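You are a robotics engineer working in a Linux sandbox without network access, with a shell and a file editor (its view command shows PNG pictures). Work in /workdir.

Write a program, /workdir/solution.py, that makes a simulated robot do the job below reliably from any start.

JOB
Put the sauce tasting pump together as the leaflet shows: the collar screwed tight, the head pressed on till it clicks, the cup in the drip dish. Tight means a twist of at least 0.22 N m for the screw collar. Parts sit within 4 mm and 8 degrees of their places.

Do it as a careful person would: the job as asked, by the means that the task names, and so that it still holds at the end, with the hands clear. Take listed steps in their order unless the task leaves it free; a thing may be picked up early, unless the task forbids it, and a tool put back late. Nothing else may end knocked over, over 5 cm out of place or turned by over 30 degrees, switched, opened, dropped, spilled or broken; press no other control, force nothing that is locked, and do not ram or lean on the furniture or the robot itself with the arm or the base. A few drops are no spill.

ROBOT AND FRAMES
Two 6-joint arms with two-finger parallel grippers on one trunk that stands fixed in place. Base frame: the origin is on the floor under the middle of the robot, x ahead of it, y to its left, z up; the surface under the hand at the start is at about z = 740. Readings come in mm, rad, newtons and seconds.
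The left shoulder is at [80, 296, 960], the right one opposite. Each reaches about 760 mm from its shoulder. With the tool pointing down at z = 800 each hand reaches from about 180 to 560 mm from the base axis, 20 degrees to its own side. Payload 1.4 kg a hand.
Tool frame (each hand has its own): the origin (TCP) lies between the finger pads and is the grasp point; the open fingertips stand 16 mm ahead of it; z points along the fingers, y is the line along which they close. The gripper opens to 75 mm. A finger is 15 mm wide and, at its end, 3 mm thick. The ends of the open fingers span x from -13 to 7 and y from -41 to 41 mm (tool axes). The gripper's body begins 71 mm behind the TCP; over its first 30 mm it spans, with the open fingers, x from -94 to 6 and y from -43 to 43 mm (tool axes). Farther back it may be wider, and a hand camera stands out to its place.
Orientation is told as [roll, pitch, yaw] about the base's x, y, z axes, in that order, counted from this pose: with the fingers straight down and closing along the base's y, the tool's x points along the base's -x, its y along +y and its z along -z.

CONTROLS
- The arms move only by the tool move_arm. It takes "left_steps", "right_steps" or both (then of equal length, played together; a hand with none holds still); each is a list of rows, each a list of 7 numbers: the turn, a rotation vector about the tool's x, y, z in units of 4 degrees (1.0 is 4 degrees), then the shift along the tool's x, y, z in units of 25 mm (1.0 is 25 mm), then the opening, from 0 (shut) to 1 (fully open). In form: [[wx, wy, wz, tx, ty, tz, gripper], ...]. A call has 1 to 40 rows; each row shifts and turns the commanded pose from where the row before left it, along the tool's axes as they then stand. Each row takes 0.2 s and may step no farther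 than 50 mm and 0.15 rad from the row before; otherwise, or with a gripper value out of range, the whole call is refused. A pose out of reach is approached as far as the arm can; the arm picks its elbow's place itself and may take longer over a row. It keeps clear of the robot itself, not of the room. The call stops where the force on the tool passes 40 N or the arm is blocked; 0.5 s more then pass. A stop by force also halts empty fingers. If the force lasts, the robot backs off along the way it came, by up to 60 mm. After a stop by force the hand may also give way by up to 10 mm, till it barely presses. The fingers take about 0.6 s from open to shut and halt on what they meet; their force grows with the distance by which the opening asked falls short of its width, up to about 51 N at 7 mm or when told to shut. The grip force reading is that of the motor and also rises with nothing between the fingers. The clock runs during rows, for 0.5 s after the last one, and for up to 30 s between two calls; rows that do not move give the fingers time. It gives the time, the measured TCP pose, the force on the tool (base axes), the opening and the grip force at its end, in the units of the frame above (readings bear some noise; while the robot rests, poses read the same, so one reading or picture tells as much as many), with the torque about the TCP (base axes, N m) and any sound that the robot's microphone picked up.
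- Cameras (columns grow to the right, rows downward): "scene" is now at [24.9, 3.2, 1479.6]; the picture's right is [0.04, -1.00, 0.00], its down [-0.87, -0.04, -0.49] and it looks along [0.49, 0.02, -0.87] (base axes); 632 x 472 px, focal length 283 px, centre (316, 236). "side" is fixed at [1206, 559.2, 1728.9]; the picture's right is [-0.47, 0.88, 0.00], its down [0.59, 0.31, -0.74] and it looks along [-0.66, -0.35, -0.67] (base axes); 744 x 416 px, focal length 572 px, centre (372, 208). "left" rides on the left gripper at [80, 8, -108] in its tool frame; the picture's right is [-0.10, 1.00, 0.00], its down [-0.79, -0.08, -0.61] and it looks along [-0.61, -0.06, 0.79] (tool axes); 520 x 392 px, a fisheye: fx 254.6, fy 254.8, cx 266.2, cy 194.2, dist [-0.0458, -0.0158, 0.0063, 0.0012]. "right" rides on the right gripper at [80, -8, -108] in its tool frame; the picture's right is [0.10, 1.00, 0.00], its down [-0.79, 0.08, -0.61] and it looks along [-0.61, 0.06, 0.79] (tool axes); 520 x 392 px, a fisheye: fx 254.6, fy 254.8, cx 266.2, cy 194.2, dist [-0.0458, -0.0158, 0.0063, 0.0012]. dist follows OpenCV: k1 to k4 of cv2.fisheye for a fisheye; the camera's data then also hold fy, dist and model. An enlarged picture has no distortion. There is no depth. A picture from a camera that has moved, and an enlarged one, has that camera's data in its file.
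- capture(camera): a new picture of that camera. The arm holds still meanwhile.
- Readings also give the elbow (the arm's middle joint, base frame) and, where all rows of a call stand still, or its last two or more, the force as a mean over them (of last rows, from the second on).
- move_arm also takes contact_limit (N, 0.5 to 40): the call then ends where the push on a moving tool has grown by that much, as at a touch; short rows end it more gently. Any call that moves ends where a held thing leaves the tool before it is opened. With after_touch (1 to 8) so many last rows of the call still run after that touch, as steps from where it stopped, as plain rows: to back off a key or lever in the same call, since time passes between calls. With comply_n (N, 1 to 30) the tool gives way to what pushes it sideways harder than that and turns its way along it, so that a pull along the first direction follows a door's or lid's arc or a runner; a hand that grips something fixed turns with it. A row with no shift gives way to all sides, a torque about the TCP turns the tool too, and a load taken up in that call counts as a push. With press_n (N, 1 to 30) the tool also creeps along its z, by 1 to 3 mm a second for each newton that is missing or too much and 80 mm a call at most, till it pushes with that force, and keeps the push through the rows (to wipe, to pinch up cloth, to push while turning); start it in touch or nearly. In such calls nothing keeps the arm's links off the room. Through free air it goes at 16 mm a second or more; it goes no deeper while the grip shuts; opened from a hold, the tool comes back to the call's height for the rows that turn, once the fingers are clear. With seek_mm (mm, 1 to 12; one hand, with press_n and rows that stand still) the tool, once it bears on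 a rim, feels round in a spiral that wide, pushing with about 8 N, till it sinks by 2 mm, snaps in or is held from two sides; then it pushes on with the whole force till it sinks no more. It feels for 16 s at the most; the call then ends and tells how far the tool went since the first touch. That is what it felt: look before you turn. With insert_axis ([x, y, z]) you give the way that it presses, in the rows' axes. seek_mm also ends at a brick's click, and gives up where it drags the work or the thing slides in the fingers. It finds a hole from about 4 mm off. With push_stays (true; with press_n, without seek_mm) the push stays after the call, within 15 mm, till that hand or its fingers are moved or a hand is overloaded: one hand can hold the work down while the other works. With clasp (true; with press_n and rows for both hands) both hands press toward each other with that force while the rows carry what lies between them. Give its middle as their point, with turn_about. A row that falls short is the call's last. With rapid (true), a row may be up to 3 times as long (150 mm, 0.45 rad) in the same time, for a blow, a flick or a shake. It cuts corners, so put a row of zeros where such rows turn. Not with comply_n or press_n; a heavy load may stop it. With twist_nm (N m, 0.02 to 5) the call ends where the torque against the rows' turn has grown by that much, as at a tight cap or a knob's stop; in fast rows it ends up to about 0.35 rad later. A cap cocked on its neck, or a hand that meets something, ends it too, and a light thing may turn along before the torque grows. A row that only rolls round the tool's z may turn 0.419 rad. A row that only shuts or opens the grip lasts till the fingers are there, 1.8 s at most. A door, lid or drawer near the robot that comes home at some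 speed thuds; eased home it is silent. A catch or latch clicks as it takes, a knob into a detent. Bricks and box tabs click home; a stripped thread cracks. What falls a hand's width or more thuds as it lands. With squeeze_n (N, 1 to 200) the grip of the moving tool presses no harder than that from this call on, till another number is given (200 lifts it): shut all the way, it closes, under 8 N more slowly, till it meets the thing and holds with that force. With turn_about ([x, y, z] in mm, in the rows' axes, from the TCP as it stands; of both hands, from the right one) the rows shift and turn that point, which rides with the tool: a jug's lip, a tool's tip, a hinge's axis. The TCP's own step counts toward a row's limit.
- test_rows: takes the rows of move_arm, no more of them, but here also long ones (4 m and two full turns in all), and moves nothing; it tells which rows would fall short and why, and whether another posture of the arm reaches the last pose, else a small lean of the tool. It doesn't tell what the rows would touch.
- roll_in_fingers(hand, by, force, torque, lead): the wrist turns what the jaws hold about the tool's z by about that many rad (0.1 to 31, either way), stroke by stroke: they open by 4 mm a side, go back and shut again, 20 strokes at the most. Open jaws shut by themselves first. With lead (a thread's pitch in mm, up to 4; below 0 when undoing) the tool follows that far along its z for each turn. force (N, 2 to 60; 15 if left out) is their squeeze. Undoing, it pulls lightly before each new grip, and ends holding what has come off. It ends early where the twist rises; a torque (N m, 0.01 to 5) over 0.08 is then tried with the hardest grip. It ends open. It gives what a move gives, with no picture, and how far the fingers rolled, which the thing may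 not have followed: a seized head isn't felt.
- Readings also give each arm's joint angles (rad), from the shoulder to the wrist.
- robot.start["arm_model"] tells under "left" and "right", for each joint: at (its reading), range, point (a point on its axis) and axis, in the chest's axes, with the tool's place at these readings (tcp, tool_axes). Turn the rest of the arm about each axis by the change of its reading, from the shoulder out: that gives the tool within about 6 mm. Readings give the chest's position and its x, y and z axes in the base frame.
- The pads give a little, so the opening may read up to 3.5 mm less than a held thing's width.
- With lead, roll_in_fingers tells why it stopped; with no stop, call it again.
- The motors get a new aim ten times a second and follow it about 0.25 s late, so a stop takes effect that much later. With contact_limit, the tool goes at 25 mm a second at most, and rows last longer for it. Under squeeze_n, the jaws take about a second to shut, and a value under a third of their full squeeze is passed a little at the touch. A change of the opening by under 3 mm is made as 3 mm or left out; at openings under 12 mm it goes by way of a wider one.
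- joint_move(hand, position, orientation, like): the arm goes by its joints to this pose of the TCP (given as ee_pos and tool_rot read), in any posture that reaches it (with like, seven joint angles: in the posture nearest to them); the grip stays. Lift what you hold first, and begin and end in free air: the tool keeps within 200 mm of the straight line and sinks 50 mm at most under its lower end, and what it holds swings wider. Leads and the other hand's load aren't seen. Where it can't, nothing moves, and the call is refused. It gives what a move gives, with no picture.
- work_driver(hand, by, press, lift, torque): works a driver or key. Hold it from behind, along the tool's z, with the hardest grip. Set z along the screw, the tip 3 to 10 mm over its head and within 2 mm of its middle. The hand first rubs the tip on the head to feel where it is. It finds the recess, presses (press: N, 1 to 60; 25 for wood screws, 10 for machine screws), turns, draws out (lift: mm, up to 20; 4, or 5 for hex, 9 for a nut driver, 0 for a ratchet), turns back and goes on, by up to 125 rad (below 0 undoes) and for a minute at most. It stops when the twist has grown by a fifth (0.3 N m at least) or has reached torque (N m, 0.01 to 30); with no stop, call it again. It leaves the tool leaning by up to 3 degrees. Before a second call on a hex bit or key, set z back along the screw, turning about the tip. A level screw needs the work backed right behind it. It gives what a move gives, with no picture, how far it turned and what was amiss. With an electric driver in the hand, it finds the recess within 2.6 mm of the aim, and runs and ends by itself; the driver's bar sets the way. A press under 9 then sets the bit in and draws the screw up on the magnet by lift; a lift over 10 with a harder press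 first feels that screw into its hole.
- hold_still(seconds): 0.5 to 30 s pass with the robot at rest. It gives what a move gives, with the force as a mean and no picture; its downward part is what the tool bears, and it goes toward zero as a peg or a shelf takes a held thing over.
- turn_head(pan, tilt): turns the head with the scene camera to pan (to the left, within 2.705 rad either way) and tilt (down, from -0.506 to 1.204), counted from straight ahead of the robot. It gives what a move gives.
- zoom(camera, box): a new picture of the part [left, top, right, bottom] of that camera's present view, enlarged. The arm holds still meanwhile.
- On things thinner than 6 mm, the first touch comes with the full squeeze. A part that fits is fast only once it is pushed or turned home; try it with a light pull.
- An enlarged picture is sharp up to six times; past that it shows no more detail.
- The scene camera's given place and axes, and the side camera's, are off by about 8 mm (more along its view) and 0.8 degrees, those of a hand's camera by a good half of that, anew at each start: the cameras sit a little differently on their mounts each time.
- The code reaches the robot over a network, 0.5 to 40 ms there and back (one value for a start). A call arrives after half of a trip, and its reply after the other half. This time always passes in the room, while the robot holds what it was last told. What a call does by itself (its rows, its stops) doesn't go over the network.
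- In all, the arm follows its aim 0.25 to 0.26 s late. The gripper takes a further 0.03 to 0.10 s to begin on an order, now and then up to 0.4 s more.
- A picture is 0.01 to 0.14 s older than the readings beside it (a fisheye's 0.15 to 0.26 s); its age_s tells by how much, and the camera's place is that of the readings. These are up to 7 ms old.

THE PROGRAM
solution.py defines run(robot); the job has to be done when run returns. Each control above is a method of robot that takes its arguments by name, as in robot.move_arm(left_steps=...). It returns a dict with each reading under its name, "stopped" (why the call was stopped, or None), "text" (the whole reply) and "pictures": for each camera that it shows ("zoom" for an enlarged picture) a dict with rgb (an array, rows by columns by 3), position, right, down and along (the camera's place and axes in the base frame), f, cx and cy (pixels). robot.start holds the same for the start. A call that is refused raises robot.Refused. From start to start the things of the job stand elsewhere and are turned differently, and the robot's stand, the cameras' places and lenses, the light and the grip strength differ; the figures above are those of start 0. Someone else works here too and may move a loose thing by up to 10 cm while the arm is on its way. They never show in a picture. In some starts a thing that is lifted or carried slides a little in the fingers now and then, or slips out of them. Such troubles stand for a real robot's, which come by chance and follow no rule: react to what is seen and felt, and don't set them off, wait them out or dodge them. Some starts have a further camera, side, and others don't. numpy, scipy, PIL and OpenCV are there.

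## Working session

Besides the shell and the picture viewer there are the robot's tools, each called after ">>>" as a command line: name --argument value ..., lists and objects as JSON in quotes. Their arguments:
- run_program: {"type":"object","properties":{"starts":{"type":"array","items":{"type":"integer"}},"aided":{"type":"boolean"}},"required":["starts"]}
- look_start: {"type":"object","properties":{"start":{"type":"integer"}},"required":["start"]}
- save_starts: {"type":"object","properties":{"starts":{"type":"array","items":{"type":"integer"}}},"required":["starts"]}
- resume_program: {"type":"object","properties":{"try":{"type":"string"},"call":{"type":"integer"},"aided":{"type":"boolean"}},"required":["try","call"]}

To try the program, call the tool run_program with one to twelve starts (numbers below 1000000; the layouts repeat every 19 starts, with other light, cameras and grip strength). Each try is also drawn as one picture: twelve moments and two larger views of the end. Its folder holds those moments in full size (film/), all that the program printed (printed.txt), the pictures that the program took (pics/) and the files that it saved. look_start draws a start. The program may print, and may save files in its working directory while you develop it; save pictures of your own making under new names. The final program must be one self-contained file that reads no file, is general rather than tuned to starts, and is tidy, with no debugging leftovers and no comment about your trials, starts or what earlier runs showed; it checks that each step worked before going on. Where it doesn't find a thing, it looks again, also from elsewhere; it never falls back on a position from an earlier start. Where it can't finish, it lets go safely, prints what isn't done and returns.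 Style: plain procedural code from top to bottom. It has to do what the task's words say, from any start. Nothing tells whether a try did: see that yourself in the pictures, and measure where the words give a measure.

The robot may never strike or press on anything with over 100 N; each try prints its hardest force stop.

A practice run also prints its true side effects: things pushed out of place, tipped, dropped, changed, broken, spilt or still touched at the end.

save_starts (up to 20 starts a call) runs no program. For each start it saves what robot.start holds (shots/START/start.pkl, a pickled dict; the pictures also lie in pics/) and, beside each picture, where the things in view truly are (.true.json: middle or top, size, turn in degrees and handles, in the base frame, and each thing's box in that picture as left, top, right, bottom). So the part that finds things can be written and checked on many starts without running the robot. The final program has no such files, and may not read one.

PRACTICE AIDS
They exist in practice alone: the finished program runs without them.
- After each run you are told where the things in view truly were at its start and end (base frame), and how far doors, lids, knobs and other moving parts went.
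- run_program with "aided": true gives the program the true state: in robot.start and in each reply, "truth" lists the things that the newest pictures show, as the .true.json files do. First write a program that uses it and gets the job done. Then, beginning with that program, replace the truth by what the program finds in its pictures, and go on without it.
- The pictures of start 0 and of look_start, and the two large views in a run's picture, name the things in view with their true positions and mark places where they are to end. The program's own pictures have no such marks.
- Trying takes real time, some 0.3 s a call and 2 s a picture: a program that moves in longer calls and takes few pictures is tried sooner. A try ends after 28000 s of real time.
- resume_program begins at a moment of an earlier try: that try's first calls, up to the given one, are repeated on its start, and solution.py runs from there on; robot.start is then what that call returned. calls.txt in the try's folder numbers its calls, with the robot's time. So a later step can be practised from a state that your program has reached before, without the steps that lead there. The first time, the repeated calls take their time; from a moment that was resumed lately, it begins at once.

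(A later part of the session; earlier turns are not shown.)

```bash
cd /workdir; cat src/c_vision.py src/d_arm.py
```

```text
# ---------------------------------------------------------------- edges in pictures

BINS = 12


def make_view(picture, camera_pose):
    """A picture with its sharp edges (soft shadows are played down) and their strength by direction."""
    image = np.sqrt(picture["rgb"].astype(np.float32) + 4)
    (gx, gy), (wide_x, wide_y) = ([cv2.Sobel(cv2.GaussianBlur(image, (0, 0), blur), -1, k, 1 - k, scale=1 / 8)
                                   for k in (1, 0)] for blur in (0.8, 2.8))
    energy = (gx * gx + gy * gy).mean(2)
    sharp = 1.5 * np.clip(1 - np.sqrt((wide_x ** 2 + wide_y ** 2).mean(2) / (energy + 1e-6)), 0, 1)
    gain = sharp[..., None] / max(0.17, 3.5 * float(np.sqrt(np.percentile(energy, 35))))
    gx, gy = gx * gain, gy * gain
    xx, xy, yy = (gx * gx).mean(2), (gx * gy).mean(2), (gy * gy).mean(2)
    layers = []
    for angle in np.arange(BINS) * np.pi / BINS:
        c, s = float(np.cos(angle)), float(np.sin(angle))
        across = np.maximum(xx * c * c + 2 * xy * c * s + yy * s * s, 0)
        layer = np.tanh(np.maximum(np.sqrt(across) - np.sqrt(np.maximum(xx + yy - across, 0)), 0))
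        layers.append(cv2.GaussianBlur(cv2.dilate(layer, np.ones((3, 3))), (0, 0), 1.0))
    return Record(T=camera_pose, f=picture["f"], middle=np.array([picture["cx"], picture["cy"]]) - 0.5,
                  size=np.array(image.shape[1::-1]), rgb=picture["rgb"], gx=gx, gy=gy, layers=np.array(layers),
                  blockers={})


def project(view, points):
    local = (points - view.T[:3, 3]) @ view.T[:3, :3]
    return view.middle + view.f * local[..., :2] / np.maximum(local[..., 2:], 1)


def in_frame(view, pixels, border=3):
    return ((pixels > border) & (pixels < view.size - 1 - border)).all(-1)


def sample(image, pixels):
    pixels = pixels.astype(np.float32)
    return cv2.remap(image, pixels[..., 0], pixels[..., 1], cv2.INTER_LINEAR)


def shape_of(name):
    if name == "cup" and name in state.held:
        return cup_shape(np.clip(state.width[state.held[name]] / (state.hold.width - 1), 0.8, 1), axes(0, state.known[name][1, :3], UP))
    if name == "ball" and name in state.known and middle_of(name)[2] > TABLE + 30:
        return [Record(kind="ball", radius=6.0, in_open=False)]
    return finger_shapes(state.width[name]) if name in SIDE else SHAPES[name]


def visible_edges(view, name, T, spacing=5):
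    """The contour of a thing at T, in its own frame, without what other things hide or the frame cuts off."""
    eye = spot(inv(T) @ view.T)
    points, tangents = contour(shape_of(name), eye, spacing * norm(eye) / view.f)
    world = carry(T, points)
    seen = in_frame(view, project(view, world))
    rays = world[:, None] + unit(spot(view.T) - world)[:, None] * RAY_STEPS
    for other, (shape, pose) in view.blockers.items():
        if other != name:
            seen[seen] = ~inside(shape, (rays[seen] - pose[:3, 3]) @ pose[:3, :3]).any(1)
    return points[seen], tangents[seen], seen.mean()


def pixels_and_normals(view, T, points, tangents):
    pixels = project(view, carry(T, points))
    return pixels, unit(project(view, carry(T, points + 0.1 * tangents)) - pixels)[:, ::-1] * [-1, 1]


def direction_bins(normals):
    return np.round(np.arctan2(normals[:, 1], normals[:, 0]) * BINS / np.pi).astype(int) % BINS


def pixel_gradient(view, T, points):
    """How the pixels of these points change with a motion of T: an array of 2 x 6 matrices."""
    local = (points - view.T[:3, 3]) @ view.T[:3, :3]
    rows = view.T[:3, :2].T - (local[:, :2] / local[:, 2:])[..., None] * view.T[:3, 2]
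    rows = rows * (view.f / local[:, 2])[:, None, None]
    return np.concatenate([np.cross((points - spot(T))[:, None], rows), rows], -1)


def surprise(prior, cov, T):
    drift = motion_between(prior, T)
    return drift @ np.linalg.solve(cov, drift)


def add_window(total, image, pixel):
    """Adds the part of an image that lies about a pixel."""
    u, v = np.round(pixel).astype(int) - len(total) // 2
    window = image[max(v, 0):max(v + len(total), 0), max(u, 0):max(u + len(total), 0)]
    total[max(-v, 0):max(-v, 0) + window.shape[0], max(-u, 0):max(-u, 0) + window.shape[1]] += window


def slide_onto_edges(view, T, points, tangents, cov, against):
    """T moved across the view, as far as its covariance allows, to where its edges match best, and that match."""
    pixels, normals = pixels_and_normals(view, T, points, tangents)
    middle = points.mean(0, keepdims=True)
    gradient = pixel_gradient(view, T, carry(T, middle))[0]
    pixel_cov = gradient @ cov @ gradient.T
    span = int(min(3 * np.sqrt(pixel_cov.diagonal().max()), 150)) + 2
    score = np.zeros((2 * span + 1, 2 * span + 1), np.float32)
    for pixel, k in zip(pixels, direction_bins(normals)):
        add_window(score, view.layers[k], pixel)
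    add_window(score, -len(points) * against, project(view, spot(T)))
    (a, b), (_, c), offsets = *inv(pixel_cov + np.eye(2)), np.arange(-span, span + 1.0)
    score = score / len(points) - 0.005 * (a * offsets ** 2 + 2 * b * np.outer(offsets, offsets) + c * offsets[:, None] ** 2)
    goal = project(view, carry(T, middle))[0] + np.unravel_index(score.argmax(), score.shape)[::-1] - span
    for _ in range(3):
        T = nudged(T, cov @ gradient.T @ np.linalg.solve(pixel_cov, goal - project(view, carry(T, middle))[0]))
    return T, score.max()


def unseen(T):
    return Record(T=T, quality=0.0, share=0.0, length=0.0)


def settle_on_edges(view, name, T, prior, cov, widths=(4, 3, 2, 2, 1.3, 1, 1)):
    """Moves a thing from T till its edges lie on those of the picture.

    Returns the pose, the share of its edges that match (less if they all run one way), and what the picture
    alone says about the pose: rows whose product with (motion from T, 1) is the misfit.
    """
    stiffness = np.eye(7)
    stiffness[1:, 1:] = inv(cov)
    for stage, width in enumerate(widths):
        if stage % 4 == 0:
            points, tangents, share = visible_edges(view, name, T)
        if len(points) < 12:
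            return unseen(T)
        pixels, normals = pixels_and_normals(view, T, points, tangents)
        steps = np.arange(-np.ceil(2.5 * width) - 1, np.ceil(2.5 * width) + 1.1, 0.5)
        probes = pixels[:, None] + normals[:, None] * steps[:, None]
        gx, gy, (nx, ny) = sample(view.gx, probes), sample(view.gy, probes), normals.T[..., None, None]
        across, askew = (np.sqrt((g * g).mean(-1)) for g in (gx * nx + gy * ny, gx * ny - gy * nx))
        edge = np.maximum(across - askew, 0)
        peak = (edge[:, 1:-1] >= edge[:, :-2]) & (edge[:, 1:-1] > edge[:, 2:])
        best = np.argmax(peak * np.tanh(edge[:, 1:-1] / 2.4) * np.exp(-steps[1:-1] ** 2 / (2 * width ** 2)), 1)
        before, top, after = (edge[np.arange(len(edge)), best + k] for k in range(3))
        miss = -steps[best + 1] - 0.25 * np.clip((before - after) / np.minimum(before - 2 * top + after, -1e-6), -1, 1)
        strength = np.tanh(top) ** 2 * peak[np.arange(len(edge)), best]
        world = carry(T, points)
        swelling = ((pixels - pixels.mean(0)) * normals).sum(1) * 0.15 / norm(world.std(0))
        J = np.column_stack([swelling, np.einsum("ni,nij->nj", normals, pixel_gradient(view, T, world))])
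        drift, left = np.r_[0, motion_between(prior, T)], miss
        for _ in range(4):
            weight = 0.5 * strength / (1 + (left / (0.6 * width)) ** 2) ** 2
            step = -np.linalg.solve(J.T @ (J * weight[:, None]) + stiffness, J.T @ (weight * miss) + stiffness @ drift)
            left = miss + J @ step
        T = nudged(T, step[1:])
    rows = np.column_stack([J, miss + J[:, 1:] @ step[1:]]) * np.sqrt(weight)[:, None]
    rows = np.linalg.qr(np.vstack([rows, np.eye(8)[0]]), mode="r")[1:7, 1:]
    match, facing = strength * np.exp(-left ** 2 / 3), (normals @ RADIAL[:50:4, :2].T) ** 4
    weakest = ((match @ facing + 2 * match.mean()) / (facing.sum(0) + 2)).min()
    return Record(T=T, quality=min(match.mean(), 2.2 * weakest), share=share, rows=rows, middle=world.mean(0),
                  length=len(points) * norm(spot(T) - spot(view.T)) / view.f)


def colour_masks(view):
    r, g, b = np.moveaxis(cv2.GaussianBlur(view.rgb, (0, 0), 1.5).astype(np.float32) + 10, -1, 0)
    masks = {"red": r > 1.5 * np.maximum(g, b), "blue": (b > 1.35 * r) & (b > 1.1 * g),
             "green": (g > 1.25 * r) & (g > 1.08 * b)}
    plain, dark = ~sum(masks.values()).astype(bool), r + g + b < 0.5 * np.percentile(r + g + b, 85)
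    return {**masks, "dark": plain & dark, "pale": plain & ~dark}


def clutter(view, name, T):
    """For each pixel, how much speaks against a ball there: a spring's coils go on beyond it, and pegs are green."""
    if name != "ball" or not shape_of(name)[0].in_open:
        return np.zeros(view.size[::-1], np.float32)
    radius = 6 * view.f / ((spot(T) - spot(view.T)) @ view.T[:3, 2])
    distance = np.hypot(*np.mgrid[(slice(-int(1.7 * radius) - 1, int(1.7 * radius) + 2),) * 2]) / radius
    edges, green = (cv2.filter2D(image.astype(np.float32), -1, area / max(area.sum(), 1)) for image, area in
                    ((view.layers.max(0), np.abs(distance - 1.5) < 0.2), (colour_masks(view)["green"], distance < 0.7)))
    return 2 * np.maximum(edges - 0.6, 0) + 2 * np.maximum(green - 0.8, 0)


def sight(view, name, T, cov):
    """The best fit of a thing that is expected at T with this covariance."""
    points, tangents, _ = visible_edges(view, name, T)
    if len(points) < 12:
        return unseen(T)
    points, tangents = points[::len(points) // 120 + 1], tangents[::len(points) // 120 + 1]
    gradients = pixel_gradient(view, T, carry(T, points))
    mean = gradients.mean(0)
    unslid = cov - cov @ mean.T @ np.linalg.solve(mean @ cov @ mean.T + 0.01 * np.eye(2), mean @ cov)
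    blur = np.sqrt(np.einsum("nij,jk,nik->n", gradients, unslid, gradients).mean())
    motions = rng.multivariate_normal(np.zeros(6), unslid, int(np.clip(5 * blur - 8, 0, 60)), check_valid="ignore")
    against = clutter(view, name, T)
    starts = [slide_onto_edges(view, nudged(T, motion), points, tangents, cov, against) for motion in [np.zeros(6), *motions]]
    starts.sort(key=lambda start: -start[1])
    fits = [settle_on_edges(view, name, start, T, cov) for start, _ in starts[:2 + len(starts) // 15]]
    for fit in fits:
        fit.quality -= sample(against, project(view, spot(fit.T))[None, None]).item()
    return max(fits, key=lambda fit: fit.quality - 0.003 * surprise(T, cov, fit.T))


# ---------------------------------------------------------------- the arms

LOWEST = np.array([-2.58, -1.535, 0.33, -1.536, 0.035, -2.059])
HIGHEST = np.array([3.0, 2.059, 3.054, 1.536, 3.107, 2.059])
PARKED = np.array([-0.5, -0.1, 1.55, 1.2, np.pi / 2, 0.0])
FLANGE = spin("y", 90 * DEG) @ shift(44, 0, 166.3)
DOWN = spin("y", np.pi)
CAMERA = {hand: axes([80, 7.8 * s, -108.2], [-0.098 * s, 0.995, 0], [-0.609, -0.06 * s, 0.791])
          for hand, s in SIDE.items()}
# An arm's errors, in order: each joint's offset, sag, sine term, cosine term and play, then the camera's mount.
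PLAY, PLAY_SIZE, MOUNT = slice(23, 29), 0.002, slice(29, 35)
ERROR_MEANS = np.r_[np.zeros(6), 0.001, 0.001, 0.012, 0.014, 0.014, np.zeros(24)]
ERROR_SIZES = np.r_[0.015, [0.035] * 5, 0.002, 0.002, 0.005, 0.004, 0.002, [0.015] * 12, [PLAY_SIZE] * 6,
                    [0.006] * 3, 3, 3, 7]


def links(hand, q):
    """Frames at joints 2 to 6 and of the tool, for one set of joint angles or many."""
    s, q = SIDE[hand], np.moveaxis(q, -1, 0)
    upper = shift(60, 300 * s, 960) @ spin("z", -s * q[0]) @ shift(20) @ spin("y", q[1])
    fore = upper @ shift(z=264) @ spin("y", q[2] - np.pi / 2)
    wrist = fore @ shift(245, 0, 60) @ spin("y", q[3])
    swivel = wrist @ shift(74) @ spin("z", s * (q[4] - np.pi / 2))
    roll = swivel @ spin("x", -s * q[5])
    return upper, fore, wrist, swivel, roll, roll @ FLANGE


def solve_joints(hand, T):
    """Joint angles for tool poses; an elbow angle of zero marks a pose that is too far."""
    s, roll = SIDE[hand], T @ inv(FLANGE)
    x, y, z = np.moveaxis(spot(roll) - [60, 300 * s, 960], -1, 0)
    heading = np.arctan2(y, x)
    M = spin("z", -heading) @ roll
    pitch = np.arctan2(-M[..., 2, 0], M[..., 0, 0])
    out, up, fore = np.hypot(x, y) - 20 - 74 * np.cos(pitch), z + 74 * np.sin(pitch), np.hypot(245, 60)
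    bend = np.arccos(np.clip((out ** 2 + up ** 2 - 264 ** 2 - fore ** 2) / (2 * 264 * fore), -1, 1))
    shoulder = np.pi / 2 - np.arctan2(up, out) - np.arctan2(fore * np.sin(bend), 264 + fore * np.cos(bend))
    elbow = (bend + np.arctan2(60, 245)) * (bend > 0)
    return np.stack([-s * heading, shoulder, elbow, pitch - shoulder - elbow + np.pi / 2,
                     np.pi / 2 + s * np.arcsin(np.clip(M[..., 1, 0], -1, 1)),
                     -s * np.arctan2(-M[..., 1, 2], M[..., 1, 1])], -1)


def joint_error(hand, q, known=None):
    """True less read joint angles."""
    errors, s = (known or state.known)[hand], SIDE[hand]
    upper, fore, wrist, swivel, roll, tool = links(hand, q)
    masses = [(1.2, spot(upper, z=132)), (1.0, spot(fore, 122, 0, 30)), (0.4, spot(swivel)),
              (0.35, spot(swivel, 30)), (0.6, spot(tool, -35, 0, -85))]
    loads = [0 * q[..., 0]]
    for k, (T, axis, sign) in enumerate([(upper, 1, 1), (fore, 1, 1), (wrist, 1, 1), (swivel, 2, s), (roll, 0, -s)]):
        arm = sum(mass * (place - T[..., :3, 3]) for mass, place in masses[k:])
        loads.append(0.00981 * sign * (arm[..., 0] * T[..., 1, axis] - arm[..., 1] * T[..., 0, axis]))
    sag = np.stack(loads, -1) * np.r_[0, errors[6:11]]
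    return errors[:6] + sag + np.sin(q) * errors[11:17] + np.cos(q) * errors[17:23] + errors[PLAY]


def reading(hand):
    """The tool's pose as the arm itself reckons it."""
    roll, pitch, yaw = state.reply[hand + "_tool_rot"]
    return shift(*state.reply[hand + "_ee_pos"]) @ spin("z", yaw) @ spin("y", pitch) @ spin("x", roll) @ DOWN


def joints_now(hand, known=None):
    return state.joints[hand] + joint_error(hand, state.joints[hand], known)


def as_read(hand, q):
    return q - joint_error(hand, q - joint_error(hand, q - joint_error(hand, q)))


def tool_now(hand, known=None):
    return links(hand, joints_now(hand, known))[-1]


def camera_mount(hand, known=None):
    return CAMERA[hand] @ nudged(EYE, (known or state.known)[hand][MOUNT])


def joint_slack(hand, q):
    """How far, in rad, these true joint angles are from the nearest stop and from the wrist's dead centre."""
    read = q - joint_error(hand, q)
    slack = np.minimum(np.minimum(read - LOWEST, HIGHEST - read).min(-1), q[..., 2] - LOWEST[2])
    return np.minimum(slack, 1.3 - np.abs(q[..., 4] - np.pi / 2))


# ---------------------------------------------------------------- what is believed
# state.known holds each arm's errors, the scene camera's pose and the pose of each thing that has been found
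# (in the tool frame while it is held). state.doubt is their joint covariance. Each sighting corrects them all.

SLOTS = {"left": np.arange(35), "right": np.arange(35, 70),
         **{name: 70 + 6 * k + np.arange(6) for k, name in enumerate(["scene", *SHAPES])}}


def pose_of(name, known=None):
    known = known or state.known
    if name in SIDE:
        return tool_now(name, known)
    return tool_now(state.held[name], known) @ known[name] if name in state.held else known[name]


def camera_now(camera, known=None):
    return pose_of(camera, known) @ (camera_mount(camera, known) if camera in SIDE else EYE)


def standing_things():
    return {name: T for name, T in state.known.items() if name in SHAPES and name not in state.held}


def assume(key, value, cov):
    """Replaces a belief by a new one that is independent of all the others."""
    state.known[key] = value
    state.doubt[SLOTS[key]] = state.doubt[:, SLOTS[key]] = 0
    loosen(key, cov)


def loosen(key, cov):
    state.doubt[np.ix_(SLOTS[key], SLOTS[key])] += cov


def forget(name):
    if name in state.known:
        state.last_seen[name] = [np.r_[middle_of(name)[:2], TABLE + 20]]
    state.known.pop(name, None)
    state.held.pop(name, None)


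def shake_play(hand, travelled):
    """What was learnt about the play of a joint fades as that joint moves."""
    kept, slots = np.exp(-np.abs(travelled) / 0.03), SLOTS[hand][PLAY]
    state.known[hand][PLAY] *= kept
    state.doubt[slots] *= kept[:, None]
    state.doubt[:, slots] *= kept
    state.doubt[slots, slots] += (1 - kept ** 2) * PLAY_SIZE ** 2


def changed(value, step):
    return nudged(value, step) if value.ndim == 2 else value + step


def apparent(view, name, known=None):
    return view.T @ inv(camera_now(view.camera, known)) @ pose_of(name, known)


def expectation(view, name):
    """Where a thing should appear in a view, and how that changes with each belief."""
    T, H = apparent(view, name), np.zeros((6, len(state.doubt)))
    for key in {view.camera, name, state.held.get(name, name)}:
        for column, step in zip(SLOTS[key], 1e-4 * np.eye(len(SLOTS[key]))):
            known = {**state.known, key: changed(state.known[key], step)}
            H[:, column] = motion_between(T, apparent(view, name, known)) / 1e-4
    return T, H


def correct(A, misfit, noise):
    """A step of the Kalman filter, for a misfit that changes with the beliefs by A."""
    total = A @ state.doubt @ A.T + noise
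    gain = np.linalg.solve(total, A @ state.doubt).T
    state.known = {key: changed(value, -gain[SLOTS[key]] @ misfit) for key, value in state.known.items()}
    state.doubt -= gain @ total @ gain.T
    state.doubt = (state.doubt + state.doubt.T) / 2


def learn(view, fit, T, H):
    """Corrects all beliefs by a fit of the thing that was expected at T."""
    rows = fit.rows[:, :6]
    flaws = spread(0.3, 0.3, 0.12, 0.12, fit.middle - spot(fit.T)) + along(0.005 * (fit.middle - spot(view.T)))
    correct(rows @ H, fit.rows @ np.r_[motion_between(fit.T, T), 1], rows @ flaws @ rows.T + np.eye(6))


def settle_upright(name, height):
    """Corrects all beliefs by the fact that a thing stands upright at this height."""
    T = pose_of(name)
    A = np.eye(len(state.doubt))[SLOTS[name][[0, 1, 5]]]
    correct(A, [-T[1, 2], T[0, 2], T[2, 3] - height], np.diag([0.1 * DEG, 0.1 * DEG, 0.15]) ** 2)
```

```bash
cd /workdir; cat src/e_clear.py src/f_move.py src/g_look.py
```

```text
# ---------------------------------------------------------------- keeping clear

HAND_BALLS = np.array(
    [(x, y, -74, 14) for x in np.linspace(-82, -5, 5) for y in (-32, -11, 11, 32)] + [(-80, 0, -93, 19)]
    + [(-44, 0, z, 31) for z in (-100, -120, -140)] + [(x, 0, -119, 10) for x in range(-5, 70, 14)]
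    + [(85, y, -118, 20) for y in (-8, 8)], float)
LINK_BALLS = [np.array(balls, float) for balls in (
    [(0, 0, 180, 55), (0, 0, 264, 60)],
    [(60, 0, 55, 55), (120, 0, 60, 48), (180, 0, 60, 48), (245, 0, 60, 50)],
    [(74, 0, 0, 42), (74, 0, 50, 42), (74, 0, 70, 42), (37, 0, 25, 42)])]
HAND_SHAPE = [block((-94, 6), (-43, 43), (-88, -57)), solid([(-170, 30), (-88, 30)], at=shift(-44)),
              block((70, 104), (-22, 22), (-134, -100)), block((-20, 70), (-10, 10), (-125, -113))]
TRUNK = hulls([block((-300, 158), (-435, 435), (795, 862)), solid([(860, 45), (1560, 45)]),
               *(solid([(860, 55), (990, 55)], at=shift(60, y)) for y in (300, -300))])
# What the robot keeps its arms out of, going by their readings.
KEEP_OUT = hulls([block((-300, 168), (-470, 470), (785, 864)),
                  *(solid([(860, 75), (1005, 75)], at=shift(60, y)) for y in (300, -300))])
# The fittings behind the work and the wall beside it, in the stand's frame.
ROOM = hulls([block((290, 900), (-900, 700), (0, 350)), block((-900, 900), (-900, -680), (0, 900))])


def hand_balls(opening):
    """Balls (x, y, z, radius) that fill the gripper, in the tool frame."""
    rows = []
    for z, count in ((14.3, 3), (9, 3), (3, 3), (-4, 4), (-12, 4), (-22, 4), (-34, 4), (-46, 4), (-59, 5)):
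        edge, radius = np.interp(z, FINGER[:, 0], FINGER[:, 1]), np.interp(z, FINGER[:, 0], FINGER[:, 2]) / 2
        places = np.linspace(edge + radius, FINGER_BACK + 1 - radius, count)
        rows += [(x, side * (opening / 2 + radius), z, radius) for x in places for side in (1, -1)]
    return np.vstack([rows, HAND_BALLS])


def part_balls(name, T):
    """Balls that fill a part at T."""
    rows = []
    for pose, half, corner in HULLS[name]:
        radius = norm(half[:2] - corner) + corner
        heights = np.linspace(-half[2], half[2], int(2 * half[2] / max(radius, 6)) + 2) * 0.8
        if radius < 15:
            rows += [(*spot(T @ pose, z=z), radius) for z in heights]
        else:
            rims = [ring(z, *(half[:2] - 4), max(corner - 4, 0), 0, 0)[::6] for z in heights]
            rows += [(*point, 5) for point in carry(T @ pose, np.vstack(rims))]
    return np.array(rows)


def arm_balls(hand, q, balls):
    """Centres and radii of the balls that fill an arm, with these balls riding on its tool."""
    frames = links(hand, q)
    centres = [carry(T, b[:, :3]) for T, b in zip((*frames[:3], frames[-1]), (*LINK_BALLS, balls))]
    return np.concatenate(centres, -2), np.concatenate([b[:, 3] for b in (*LINK_BALLS, balls)])


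def riding_balls(hand):
    """The gripper's balls as it stands, and those of what it holds."""
    held = [part_balls(name, state.known[name]) for name, holder in state.held.items() if holder == hand]
    return np.vstack([hand_balls(state.width[hand]), *held])


def obstacles(skip=(), moved=None, room=ROOM):
    """Hulls of the robot's trunk, the room and the known things, some skipped or taken as moved."""
    known = {**standing_things(), **(moved or {})}
    placed = [(T, HULLS[name]) for name, T in known.items() if name not in skip]
    placed += [(known["stand"], room)] if "stand" in known else []
    return TRUNK + [(T @ pose, half, corner) for T, boxes in placed for pose, half, corner in boxes]


def distance_to(boxes, centres, radii, horizon=60.0):
    """The least distance between each set of balls and these hulls, counted up to the horizon."""
    least = np.full(centres.shape[:-2], horizon)
    flat, each = centres.reshape(-1, 3), np.broadcast_to(radii, centres.shape[:-1]).ravel()
    for T, half, corner in boxes:
        extent = np.abs(T[:3, :3]) @ half + horizon
        near = np.flatnonzero(np.abs(flat[:, 2] - T[2, 3]) < extent[2] + each)
        near = near[(np.abs(flat[near, :2] - T[:2, 3]) < extent[:2] + each[near, None]).all(1)]
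        np.minimum.at(least.reshape(-1), near // len(radii), hull_distance(T, half, corner, flat[near]) - each[near])
    return least


def clearance(hand, q, balls, boxes, other_q=None):
    """How far the arm stays from the table, these hulls and the other arm, for each set of joint angles."""
    centres, radii = arm_balls(hand, q, balls)
    least = np.minimum(distance_to(boxes, centres, radii), (centres[..., 2] - radii).min(-1) - TABLE)
    least = np.minimum(least, distance_to(KEEP_OUT, *arm_balls(hand, q - joint_error(hand, q), balls)))
    other = OTHER[hand]
    theirs, sizes = arm_balls(other, joints_now(other) if other_q is None else other_q, riding_balls(other))
    apart = cdist(centres.reshape(-1, 3), theirs[sizes > 4]) - sizes[sizes > 4]
    return np.minimum(least, (apart.min(1).reshape(centres.shape[:-1]) - radii).min(-1) - 10)


# ---------------------------------------------------------------- moving
# state.aim holds the pose each arm was last told. The soft joints trail it, the more the harder the tool presses.
# In free air they trail it only by their sag, which keeps the reckoning of the aim from drifting.

FREE_LAG = 1.2 * UP


def take_reply(reply):
    state.reply = reply
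    state.clicked |= "head" in state.held and "snap" in reply["text"].partition("heard:")[2]
    for hand in SIDE:
        joints = solve_joints(hand, reading(hand))
        shake_play(hand, joints - state.joints.get(hand, joints))
        state.joints[hand], state.width[hand] = joints, reply[hand + "_opening"]
        if reply["stopped"] or f"{hand} hand out of reach" in reply["text"] or hand not in state.aim:
            state.aim[hand] = reading(hand)


def command(name, **arguments):
    try:
        take_reply(getattr(state.robot, name)(**arguments))
    except state.robot.Refused as refusal:
        raise Trouble(f"the robot refused a call: {refusal}")


def play(hand, aims, **options):
    """Leads an arm's aim through these poses."""
    for first in range(0, len(aims), 40):
        poses = np.array([state.aim[hand], *aims[first:first + 40]])
        steps = inv(poses[:-1]) @ poses[1:]
        turns = Rotation.from_matrix(steps[:, :3, :3]).as_rotvec() / (4 * DEG)
        rows = np.column_stack([turns, steps[:, :3, 3] / 25, np.full(len(steps), state.grip[hand])])
        command("move_arm", **{hand + "_steps": rows.tolist()}, **options)
        if state.reply["stopped"] or f"{hand} hand out of reach" in state.reply["text"]:
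            raise Trouble(f"the {hand} arm was stopped: {state.reply['stopped'] or 'it cannot get there'}")
        state.aim[hand] = poses[-1]


def lag(hand):
    return motion_between(reading(hand), state.aim[hand])


def eased(count):
    """Shares of a move after each of its rows, starting and ending gently."""
    pace = np.minimum(np.minimum(np.arange(count), np.arange(count)[::-1]) + 1, 3)
    return np.cumsum(pace) / pace.sum()


def sweep(hand, goal):
    """Goes to these true joint angles along a straight line in joint space."""
    start, end = solve_joints(hand, state.aim[hand]), as_read(hand, goal)
    poses = links(hand, np.linspace(start, end, 21))[-1]
    pace = np.abs([norm(motion_between(A, B).reshape(2, 3), axis=1) for A, B in zip(poses, poses[1:])]).max(0)
    count = int(20 * max(pace[0] / 0.13, pace[1] / 38)) + 3
    play(hand, links(hand, start + eased(count)[:, None] * (end - start))[-1])
    state.aim[hand] = shift(*(FREE_LAG - lag(hand)[3:]) / 2) @ state.aim[hand]


def way_to(hand, T):
    """The change of the reading that brings the tool to T."""
    q = solve_joints(hand, T)
    if joint_slack(hand, q) < -0.005:
        raise Trouble(f"a place is out of the {hand} arm's reach")
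    return motion_between(reading(hand), links(hand, as_read(hand, q))[-1])


def shove(hand, motion, pace=12.0):
    """Moves the aim along a straight line, by up to pace mm a row."""
    count = int(max(norm(motion[3:]) / pace, norm(motion[:3]) / 0.1) * 1.3) + 1
    play(hand, [nudged(state.aim[hand], motion * share) for share in eased(count)])


def relax(hand):
    """Takes the push out of the arm."""
    shove(hand, -lag(hand))


def reach(hand, T, within_mm=0.7):
    """Takes the tool straight to T and takes up what the soft joints leave."""
    for _ in range(10):
        motion = way_to(hand, T)
        if norm(motion[3:]) < within_mm and norm(motion[:3]) < within_mm * DEG:
            break
        shove(hand, motion)
        if norm(lag(hand)[3:]) > 12:
            relax(hand)
            raise Trouble(f"the {hand} hand met something")


def lower(hand, T, step=3.0, press=7.0):
    """Takes the tool down to T, or till it trails its aim by press mm. Returns the height that is still missing."""
    while True:
        left = spot(tool_now(hand))[2] - T[2, 3]
        if left < 0.5 or -lag(hand)[5] > press:
            return left
        motion = way_to(hand, shift(z=left - min(step, left + 0.5)) @ T)
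        motion[:5] *= 0.7
        motion[3:5] = np.clip(motion[3:5] + lag(hand)[3:5], -6, 6) - lag(hand)[3:5]
        shove(hand, motion)


def withdraw(hand, distance):
    """Backs the hand out in the plane of its fingers, along the way that gets it clearest."""
    tool, count = tool_now(hand), 120
    slants, tips = rng.normal(0, 0.3, (2, count)) * rng.random(count)
    slants += rng.choice([0, 0.5, 1], count) * np.arctan2(tool[2, 0], -tool[2, 2])
    shares = np.linspace(0, 1, 9)[:, None] * rng.choice([1, 1, 0.6, 0.35], count)
    ways = (tool @ shift(distance * shares * np.sin(slants), 0, -distance * shares * np.cos(slants))
            @ spin("y", tips * shares ** 2))
    q = solve_joints(hand, ways)
    gaps = clearance(hand, q, riding_balls(hand), obstacles())
    score = gaps[-1] + 10 * np.minimum(gaps.min(0) - gaps[0], 0) - 10 * np.abs(tips)
    best = np.argmax(score + 1000 * np.minimum(joint_slack(hand, q[1:]).min(0) - 0.02, 0))
    play(hand, links(hand, as_read(hand, q[1:, best]))[-1])


def rise(hand, height):
    """Lifts the tool by this much, or as far as the arm can."""
    poses = shift(z=np.linspace(0, height, 8)) @ tool_now(hand)
    reachable = joint_slack(hand, solve_joints(hand, poses)) > 0
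    shove(hand, way_to(hand, poses[max(np.cumprod(reachable).sum() - 1, 0)]) - lag(hand), 10)


def way_out(hand, q, balls, boxes, margin):
    """Joint angles that lead from q, step by step, to where the arm is clear by the margin."""
    way, gap = [q], clearance(hand, q, balls, boxes)
    for _ in range(6):
        if gap < margin:
            motions = rng.normal(0, [0.12] * 3 + [35] * 3, (200, 6))
            ends = solve_joints(hand, np.array([nudged(links(hand, way[-1])[-1], motion) for motion in motions]))
            ends = ends[(joint_slack(hand, ends) > 0.05) & (norm(ends - way[-1], axis=1) < 0.8)]
            gaps = clearance(hand, np.linspace(way[-1], np.vstack([ends, way[-1]]), 11)[1:], balls, boxes)
            best = np.argmax(np.minimum(gaps[-1], margin + 5) + 0.3 * gaps.mean(0) + 8 * np.minimum(gaps.min(0) - gap, 0))
            if best < len(ends):
                way, gap = way + [ends[best]], gaps[-1, best]
    return way


def route(hand, goal, margin=30.0):
    """Joint angles to pass through, clear of everything known: the shortest way over random stations."""
    balls, boxes = riding_balls(hand), obstacles()
    for count, scatter, margin in ((0, 0, margin), (120, 0.25, margin), (200, 0.5, margin), (250, 0.8, 15), (250, 0.4, 12)):
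        out, back = (way_out(hand, q, balls, boxes, margin) if count else [q] for q in (joints_now(hand), goal))
        ends = np.array([out[-1], back[-1]])
        extra = ends[0] + rng.random((count, 1)) * (ends[1] - ends[0]) + rng.normal(0, scatter, (count, 6))
        extra = np.vstack([extra, PARKED])
        nodes = np.vstack([ends, extra[(joint_slack(hand, extra) > 0.05) & (clearance(hand, extra, balls, boxes) > margin)]])
        end_gaps, weights = clearance(hand, ends, balls, boxes), [1.5, 1.5, 1.2, 0.8, 0.6, 0.4]
        lengths, cleared = cdist(nodes * weights, nodes * weights) + 0.1, set()
        for _ in range(1 + count):
            before = shortest_path(lengths, indices=1, return_predecessors=True)[1]
            if before[0] < 0:
                break
            way = [0]
            while way[-1] != 1:
                way.append(before[way[-1]])
            legs = [leg for leg in zip(way, way[1:]) if leg not in cleared]
            if not legs:
                return [*out[1:], *nodes[way[1:-1]], *back[::-1]]
            a, b = legs[0]
            line = np.linspace(nodes[a], nodes[b], int(lengths[a, b] / 0.05) + 3)
            from_ends = cdist(spot(links(hand, line)[-1]), spot(links(hand, ends)[-1]))
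            needed = np.minimum(margin, (np.minimum(end_gaps, 0.6 * end_gaps) - 1 + 0.15 * from_ends).min(1))
            if (clearance(hand, line, balls, boxes) > needed).all():
                cleared.add((a, b))
            else:
                lengths[a, b] = lengths[b, a] = 0
    raise NoWay(f"there is no clear way for the {hand} arm")


def travel(hand, goal, margin=30.0):
    if np.abs(joints_now(hand) - goal).max() > 0.03:
        for station in route(hand, goal, margin):
            sweep(hand, station)


def park():
    for hand in sorted(SIDE, key=lambda hand: -tool_now(hand)[2, 3]):
        travel(hand, PARKED)


def set_fingers(hand, opening, squeeze=200):
    """Opens the fingers to so many mm, or shuts them with a squeeze of so many newtons."""
    state.grip[hand], state.squeezing[hand] = min(opening / 75, 1.0), squeeze < 200
    with suppress(Trouble):
        return play(hand, [state.aim[hand]] * 3, squeeze_n=squeeze)
    play(hand, [state.aim[hand]] * 3, squeeze_n=squeeze)


# ---------------------------------------------------------------- looking

def good_fit(name):
    """The share of a thing's edges that must match for it to count as seen."""
    return {"spring": 0.33, "ball": 0.37, "jar": 0.38, "cup": 0.36, "dish": 0.36, "stand": 0.5}.get(name, 0.42)


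def photograph(camera, point, radius):
    """An enlarged view of the ball with this radius about a point."""
    lens = state.lenses[camera]
    if camera != "scene":
        command("hold_still", seconds=0.5)
    local = spot(inv(camera_now(camera)), *point)
    if camera == "scene":
        middle, half = lens["f"] * local[:2] / local[2], lens["f"] * radius / local[2] * np.array([4 / 3, 1])
    else:
        angle = np.arctan2(norm(local[:2]), local[2])
        bent = angle * (1 + np.polyval([*lens["dist"][::-1], 0], angle ** 2))
        middle, half = lens["f"] * bent * unit(local[:2]), np.full(2, lens["f"] * radius / norm(local))
    size = np.array(lens["rgb"].shape[1::-1])
    half = np.minimum(half * max(1, size[0] / 12 / half[0]), size / 2)
    middle = np.clip(middle + [lens["cx"], lens["cy"]], half, size - half)
    box = np.round(np.r_[middle - half, middle + half]).astype(int).tolist()
    view = make_view(state.robot.zoom(camera=camera, box=box)["pictures"]["zoom"], camera_now(camera))
    view.camera = camera
    return view


def place_blockers(view):
    view.blockers = {name: (SHAPES[name], apparent(view, name)) for name in state.known if name in SHAPES}
    for hand in SIDE:
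        shape = finger_shapes(state.width[hand]) + HAND_SHAPE * (hand != view.camera)
        view.blockers[hand] = (shape, apparent(view, hand))


def recognise(view, name, allowance=None, strict=0.0, search=None):
    """Looks for a thing where it is believed to be, or within an allowance of that, and learns from it.

    A covariance to search within takes the place of the belief's own.
    Returns True if it is there, False if it is not, and None if too little of it would show.
    """
    place_blockers(view)
    T, H = expectation(view, name)
    extra = 0 if allowance is None else H[:, SLOTS[name]] @ allowance @ H[:, SLOTS[name]].T
    cov = (2 * H @ state.doubt @ H.T + extra if search is None else search) + spread(0.3, 0.3, 0.3, 0.3)
    fit = sight(view, name, T, cov)
    report(view, name, T, cov, fit)
    if fit.quality < good_fit(name) + strict or surprise(T, cov, fit.T) > 30:
        return False if fit.share > 0.25 else None
    if allowance is not None:
        loosen(name, allowance)
    learn(view, fit, T, H)
    return True


def middle_of(name):
    return spot(pose_of(name), *MIDDLES[name])


def size_of(name):
    return norm(part_balls(name, EYE)[:, :3] - MIDDLES[name], axis=1).max() + 6


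def nudge_allowance(name, across):
    """How a standing thing may have been shifted and turned since it was seen."""
    return spread(across / 7, across / 2, across, across / 7, middle_of(name) - spot(pose_of(name)))


def look_about(camera, point, but=None):
    """Takes a wide view of what stands round a point, which also tells the camera where it is."""
    view = photograph(camera, point, 130)
    for other in sorted(standing_things(), key=lambda other: -size_of(other)):
        if other not in (but, "leaflet", *state.fitted) and norm(middle_of(other) - point) < size_of(other) + 90:
            recognise(view, other, nudge_allowance(other, 1.0 if other in SEATS else 0.3), strict=0.08)
    view.T = camera_now(camera)
    return view


def viewpoints(hand, point, directions, distance, scatter, count=12000):
    """Joint angles from which the hand's camera sees a point past its fingers, the best first."""
    looks = unit(directions[rng.integers(len(directions), size=count)] + rng.normal(0, scatter, (count, 3)))
    ranges, offsets = distance * (1 + np.abs(rng.normal(0, 2 * scatter, count))), rng.normal(0, 0.15, (2, count))
    cameras = axes(point - looks * ranges[:, None], rng.normal(size=(count, 3)), looks)
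    q = solve_joints(hand, cameras @ spin("x", -0.4 - np.abs(offsets[0]) / 2) @ spin("y", offsets[1])
                     @ inv(camera_mount(hand)))
    cost = 3 * cdist(looks, directions).min(1) + ranges / distance + 0.15 * norm(q - joints_now(hand), axis=1)
    good = np.flatnonzero(joint_slack(hand, q) > 0.08)
    lines = point - looks[good, None] * (ranges[good, None] * np.linspace(0.25, 1, 16))[..., None]
    theirs, sizes = arm_balls(OTHER[hand], joints_now(OTHER[hand]), HAND_BALLS)
    past_arm = (cdist(lines.reshape(-1, 3), theirs) - sizes).reshape(len(good), 16 * len(sizes)).min(1)
    good = good[np.minimum(distance_to(obstacles(), lines, np.zeros(16)), past_arm) > 12]
    return q[good[np.argsort(cost[good])[:400]]]


def look_from(hand, point, directions, distance, margin=30.0, coming=()):
    """Brings a hand's camera to where it looks at a point as nearly along one of these directions as it can.

    It leaves room for the other arm's coming joint angles.
    """
    for scatter in (0.15, 0.3, 0.6):
        q = viewpoints(hand, point, unit(np.array(directions, float)), distance, scatter)
        for other_q in (None, *coming):
            q = q[clearance(hand, q, riding_balls(hand), obstacles(), other_q) > margin] if len(q) else q
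        for _ in range(3):
            if len(q):
                with suppress(NoWay):
                    return travel(hand, q[0], margin)
                q = q[norm(q - q[0], axis=1) > 0.8]
    raise NoWay(f"the {hand} camera cannot get a view")


def calibrate(hand):
    """The hand looks at its own fingers, and at the stand from several sides."""
    count, s = 0, SIDE[hand]
    for x, y in ((0.3, -0.2), (0, 0.25), (0.7, -0.1), (0.1, -0.7), (0.6, -0.6)) * 2:
        look_from(hand, middle_of("stand"), [(x, s * y, -1)], 260 if count else 300, 30 if count else 55)
        if count < 2:
            set_fingers(hand, (75, 30)[count])
            recognise(photograph(hand, spot(tool_now(hand)), state.width[hand] / 2 + 24), hand)
            set_fingers(hand, 75)
        count += bool(recognise(photograph(hand, middle_of("stand"), 120 if count else 150), "stand"))
        if count == 5:
            break
    travel(hand, PARKED)
    if count < 3:
        raise Trouble(f"the {hand} camera does not make out the stand")
```

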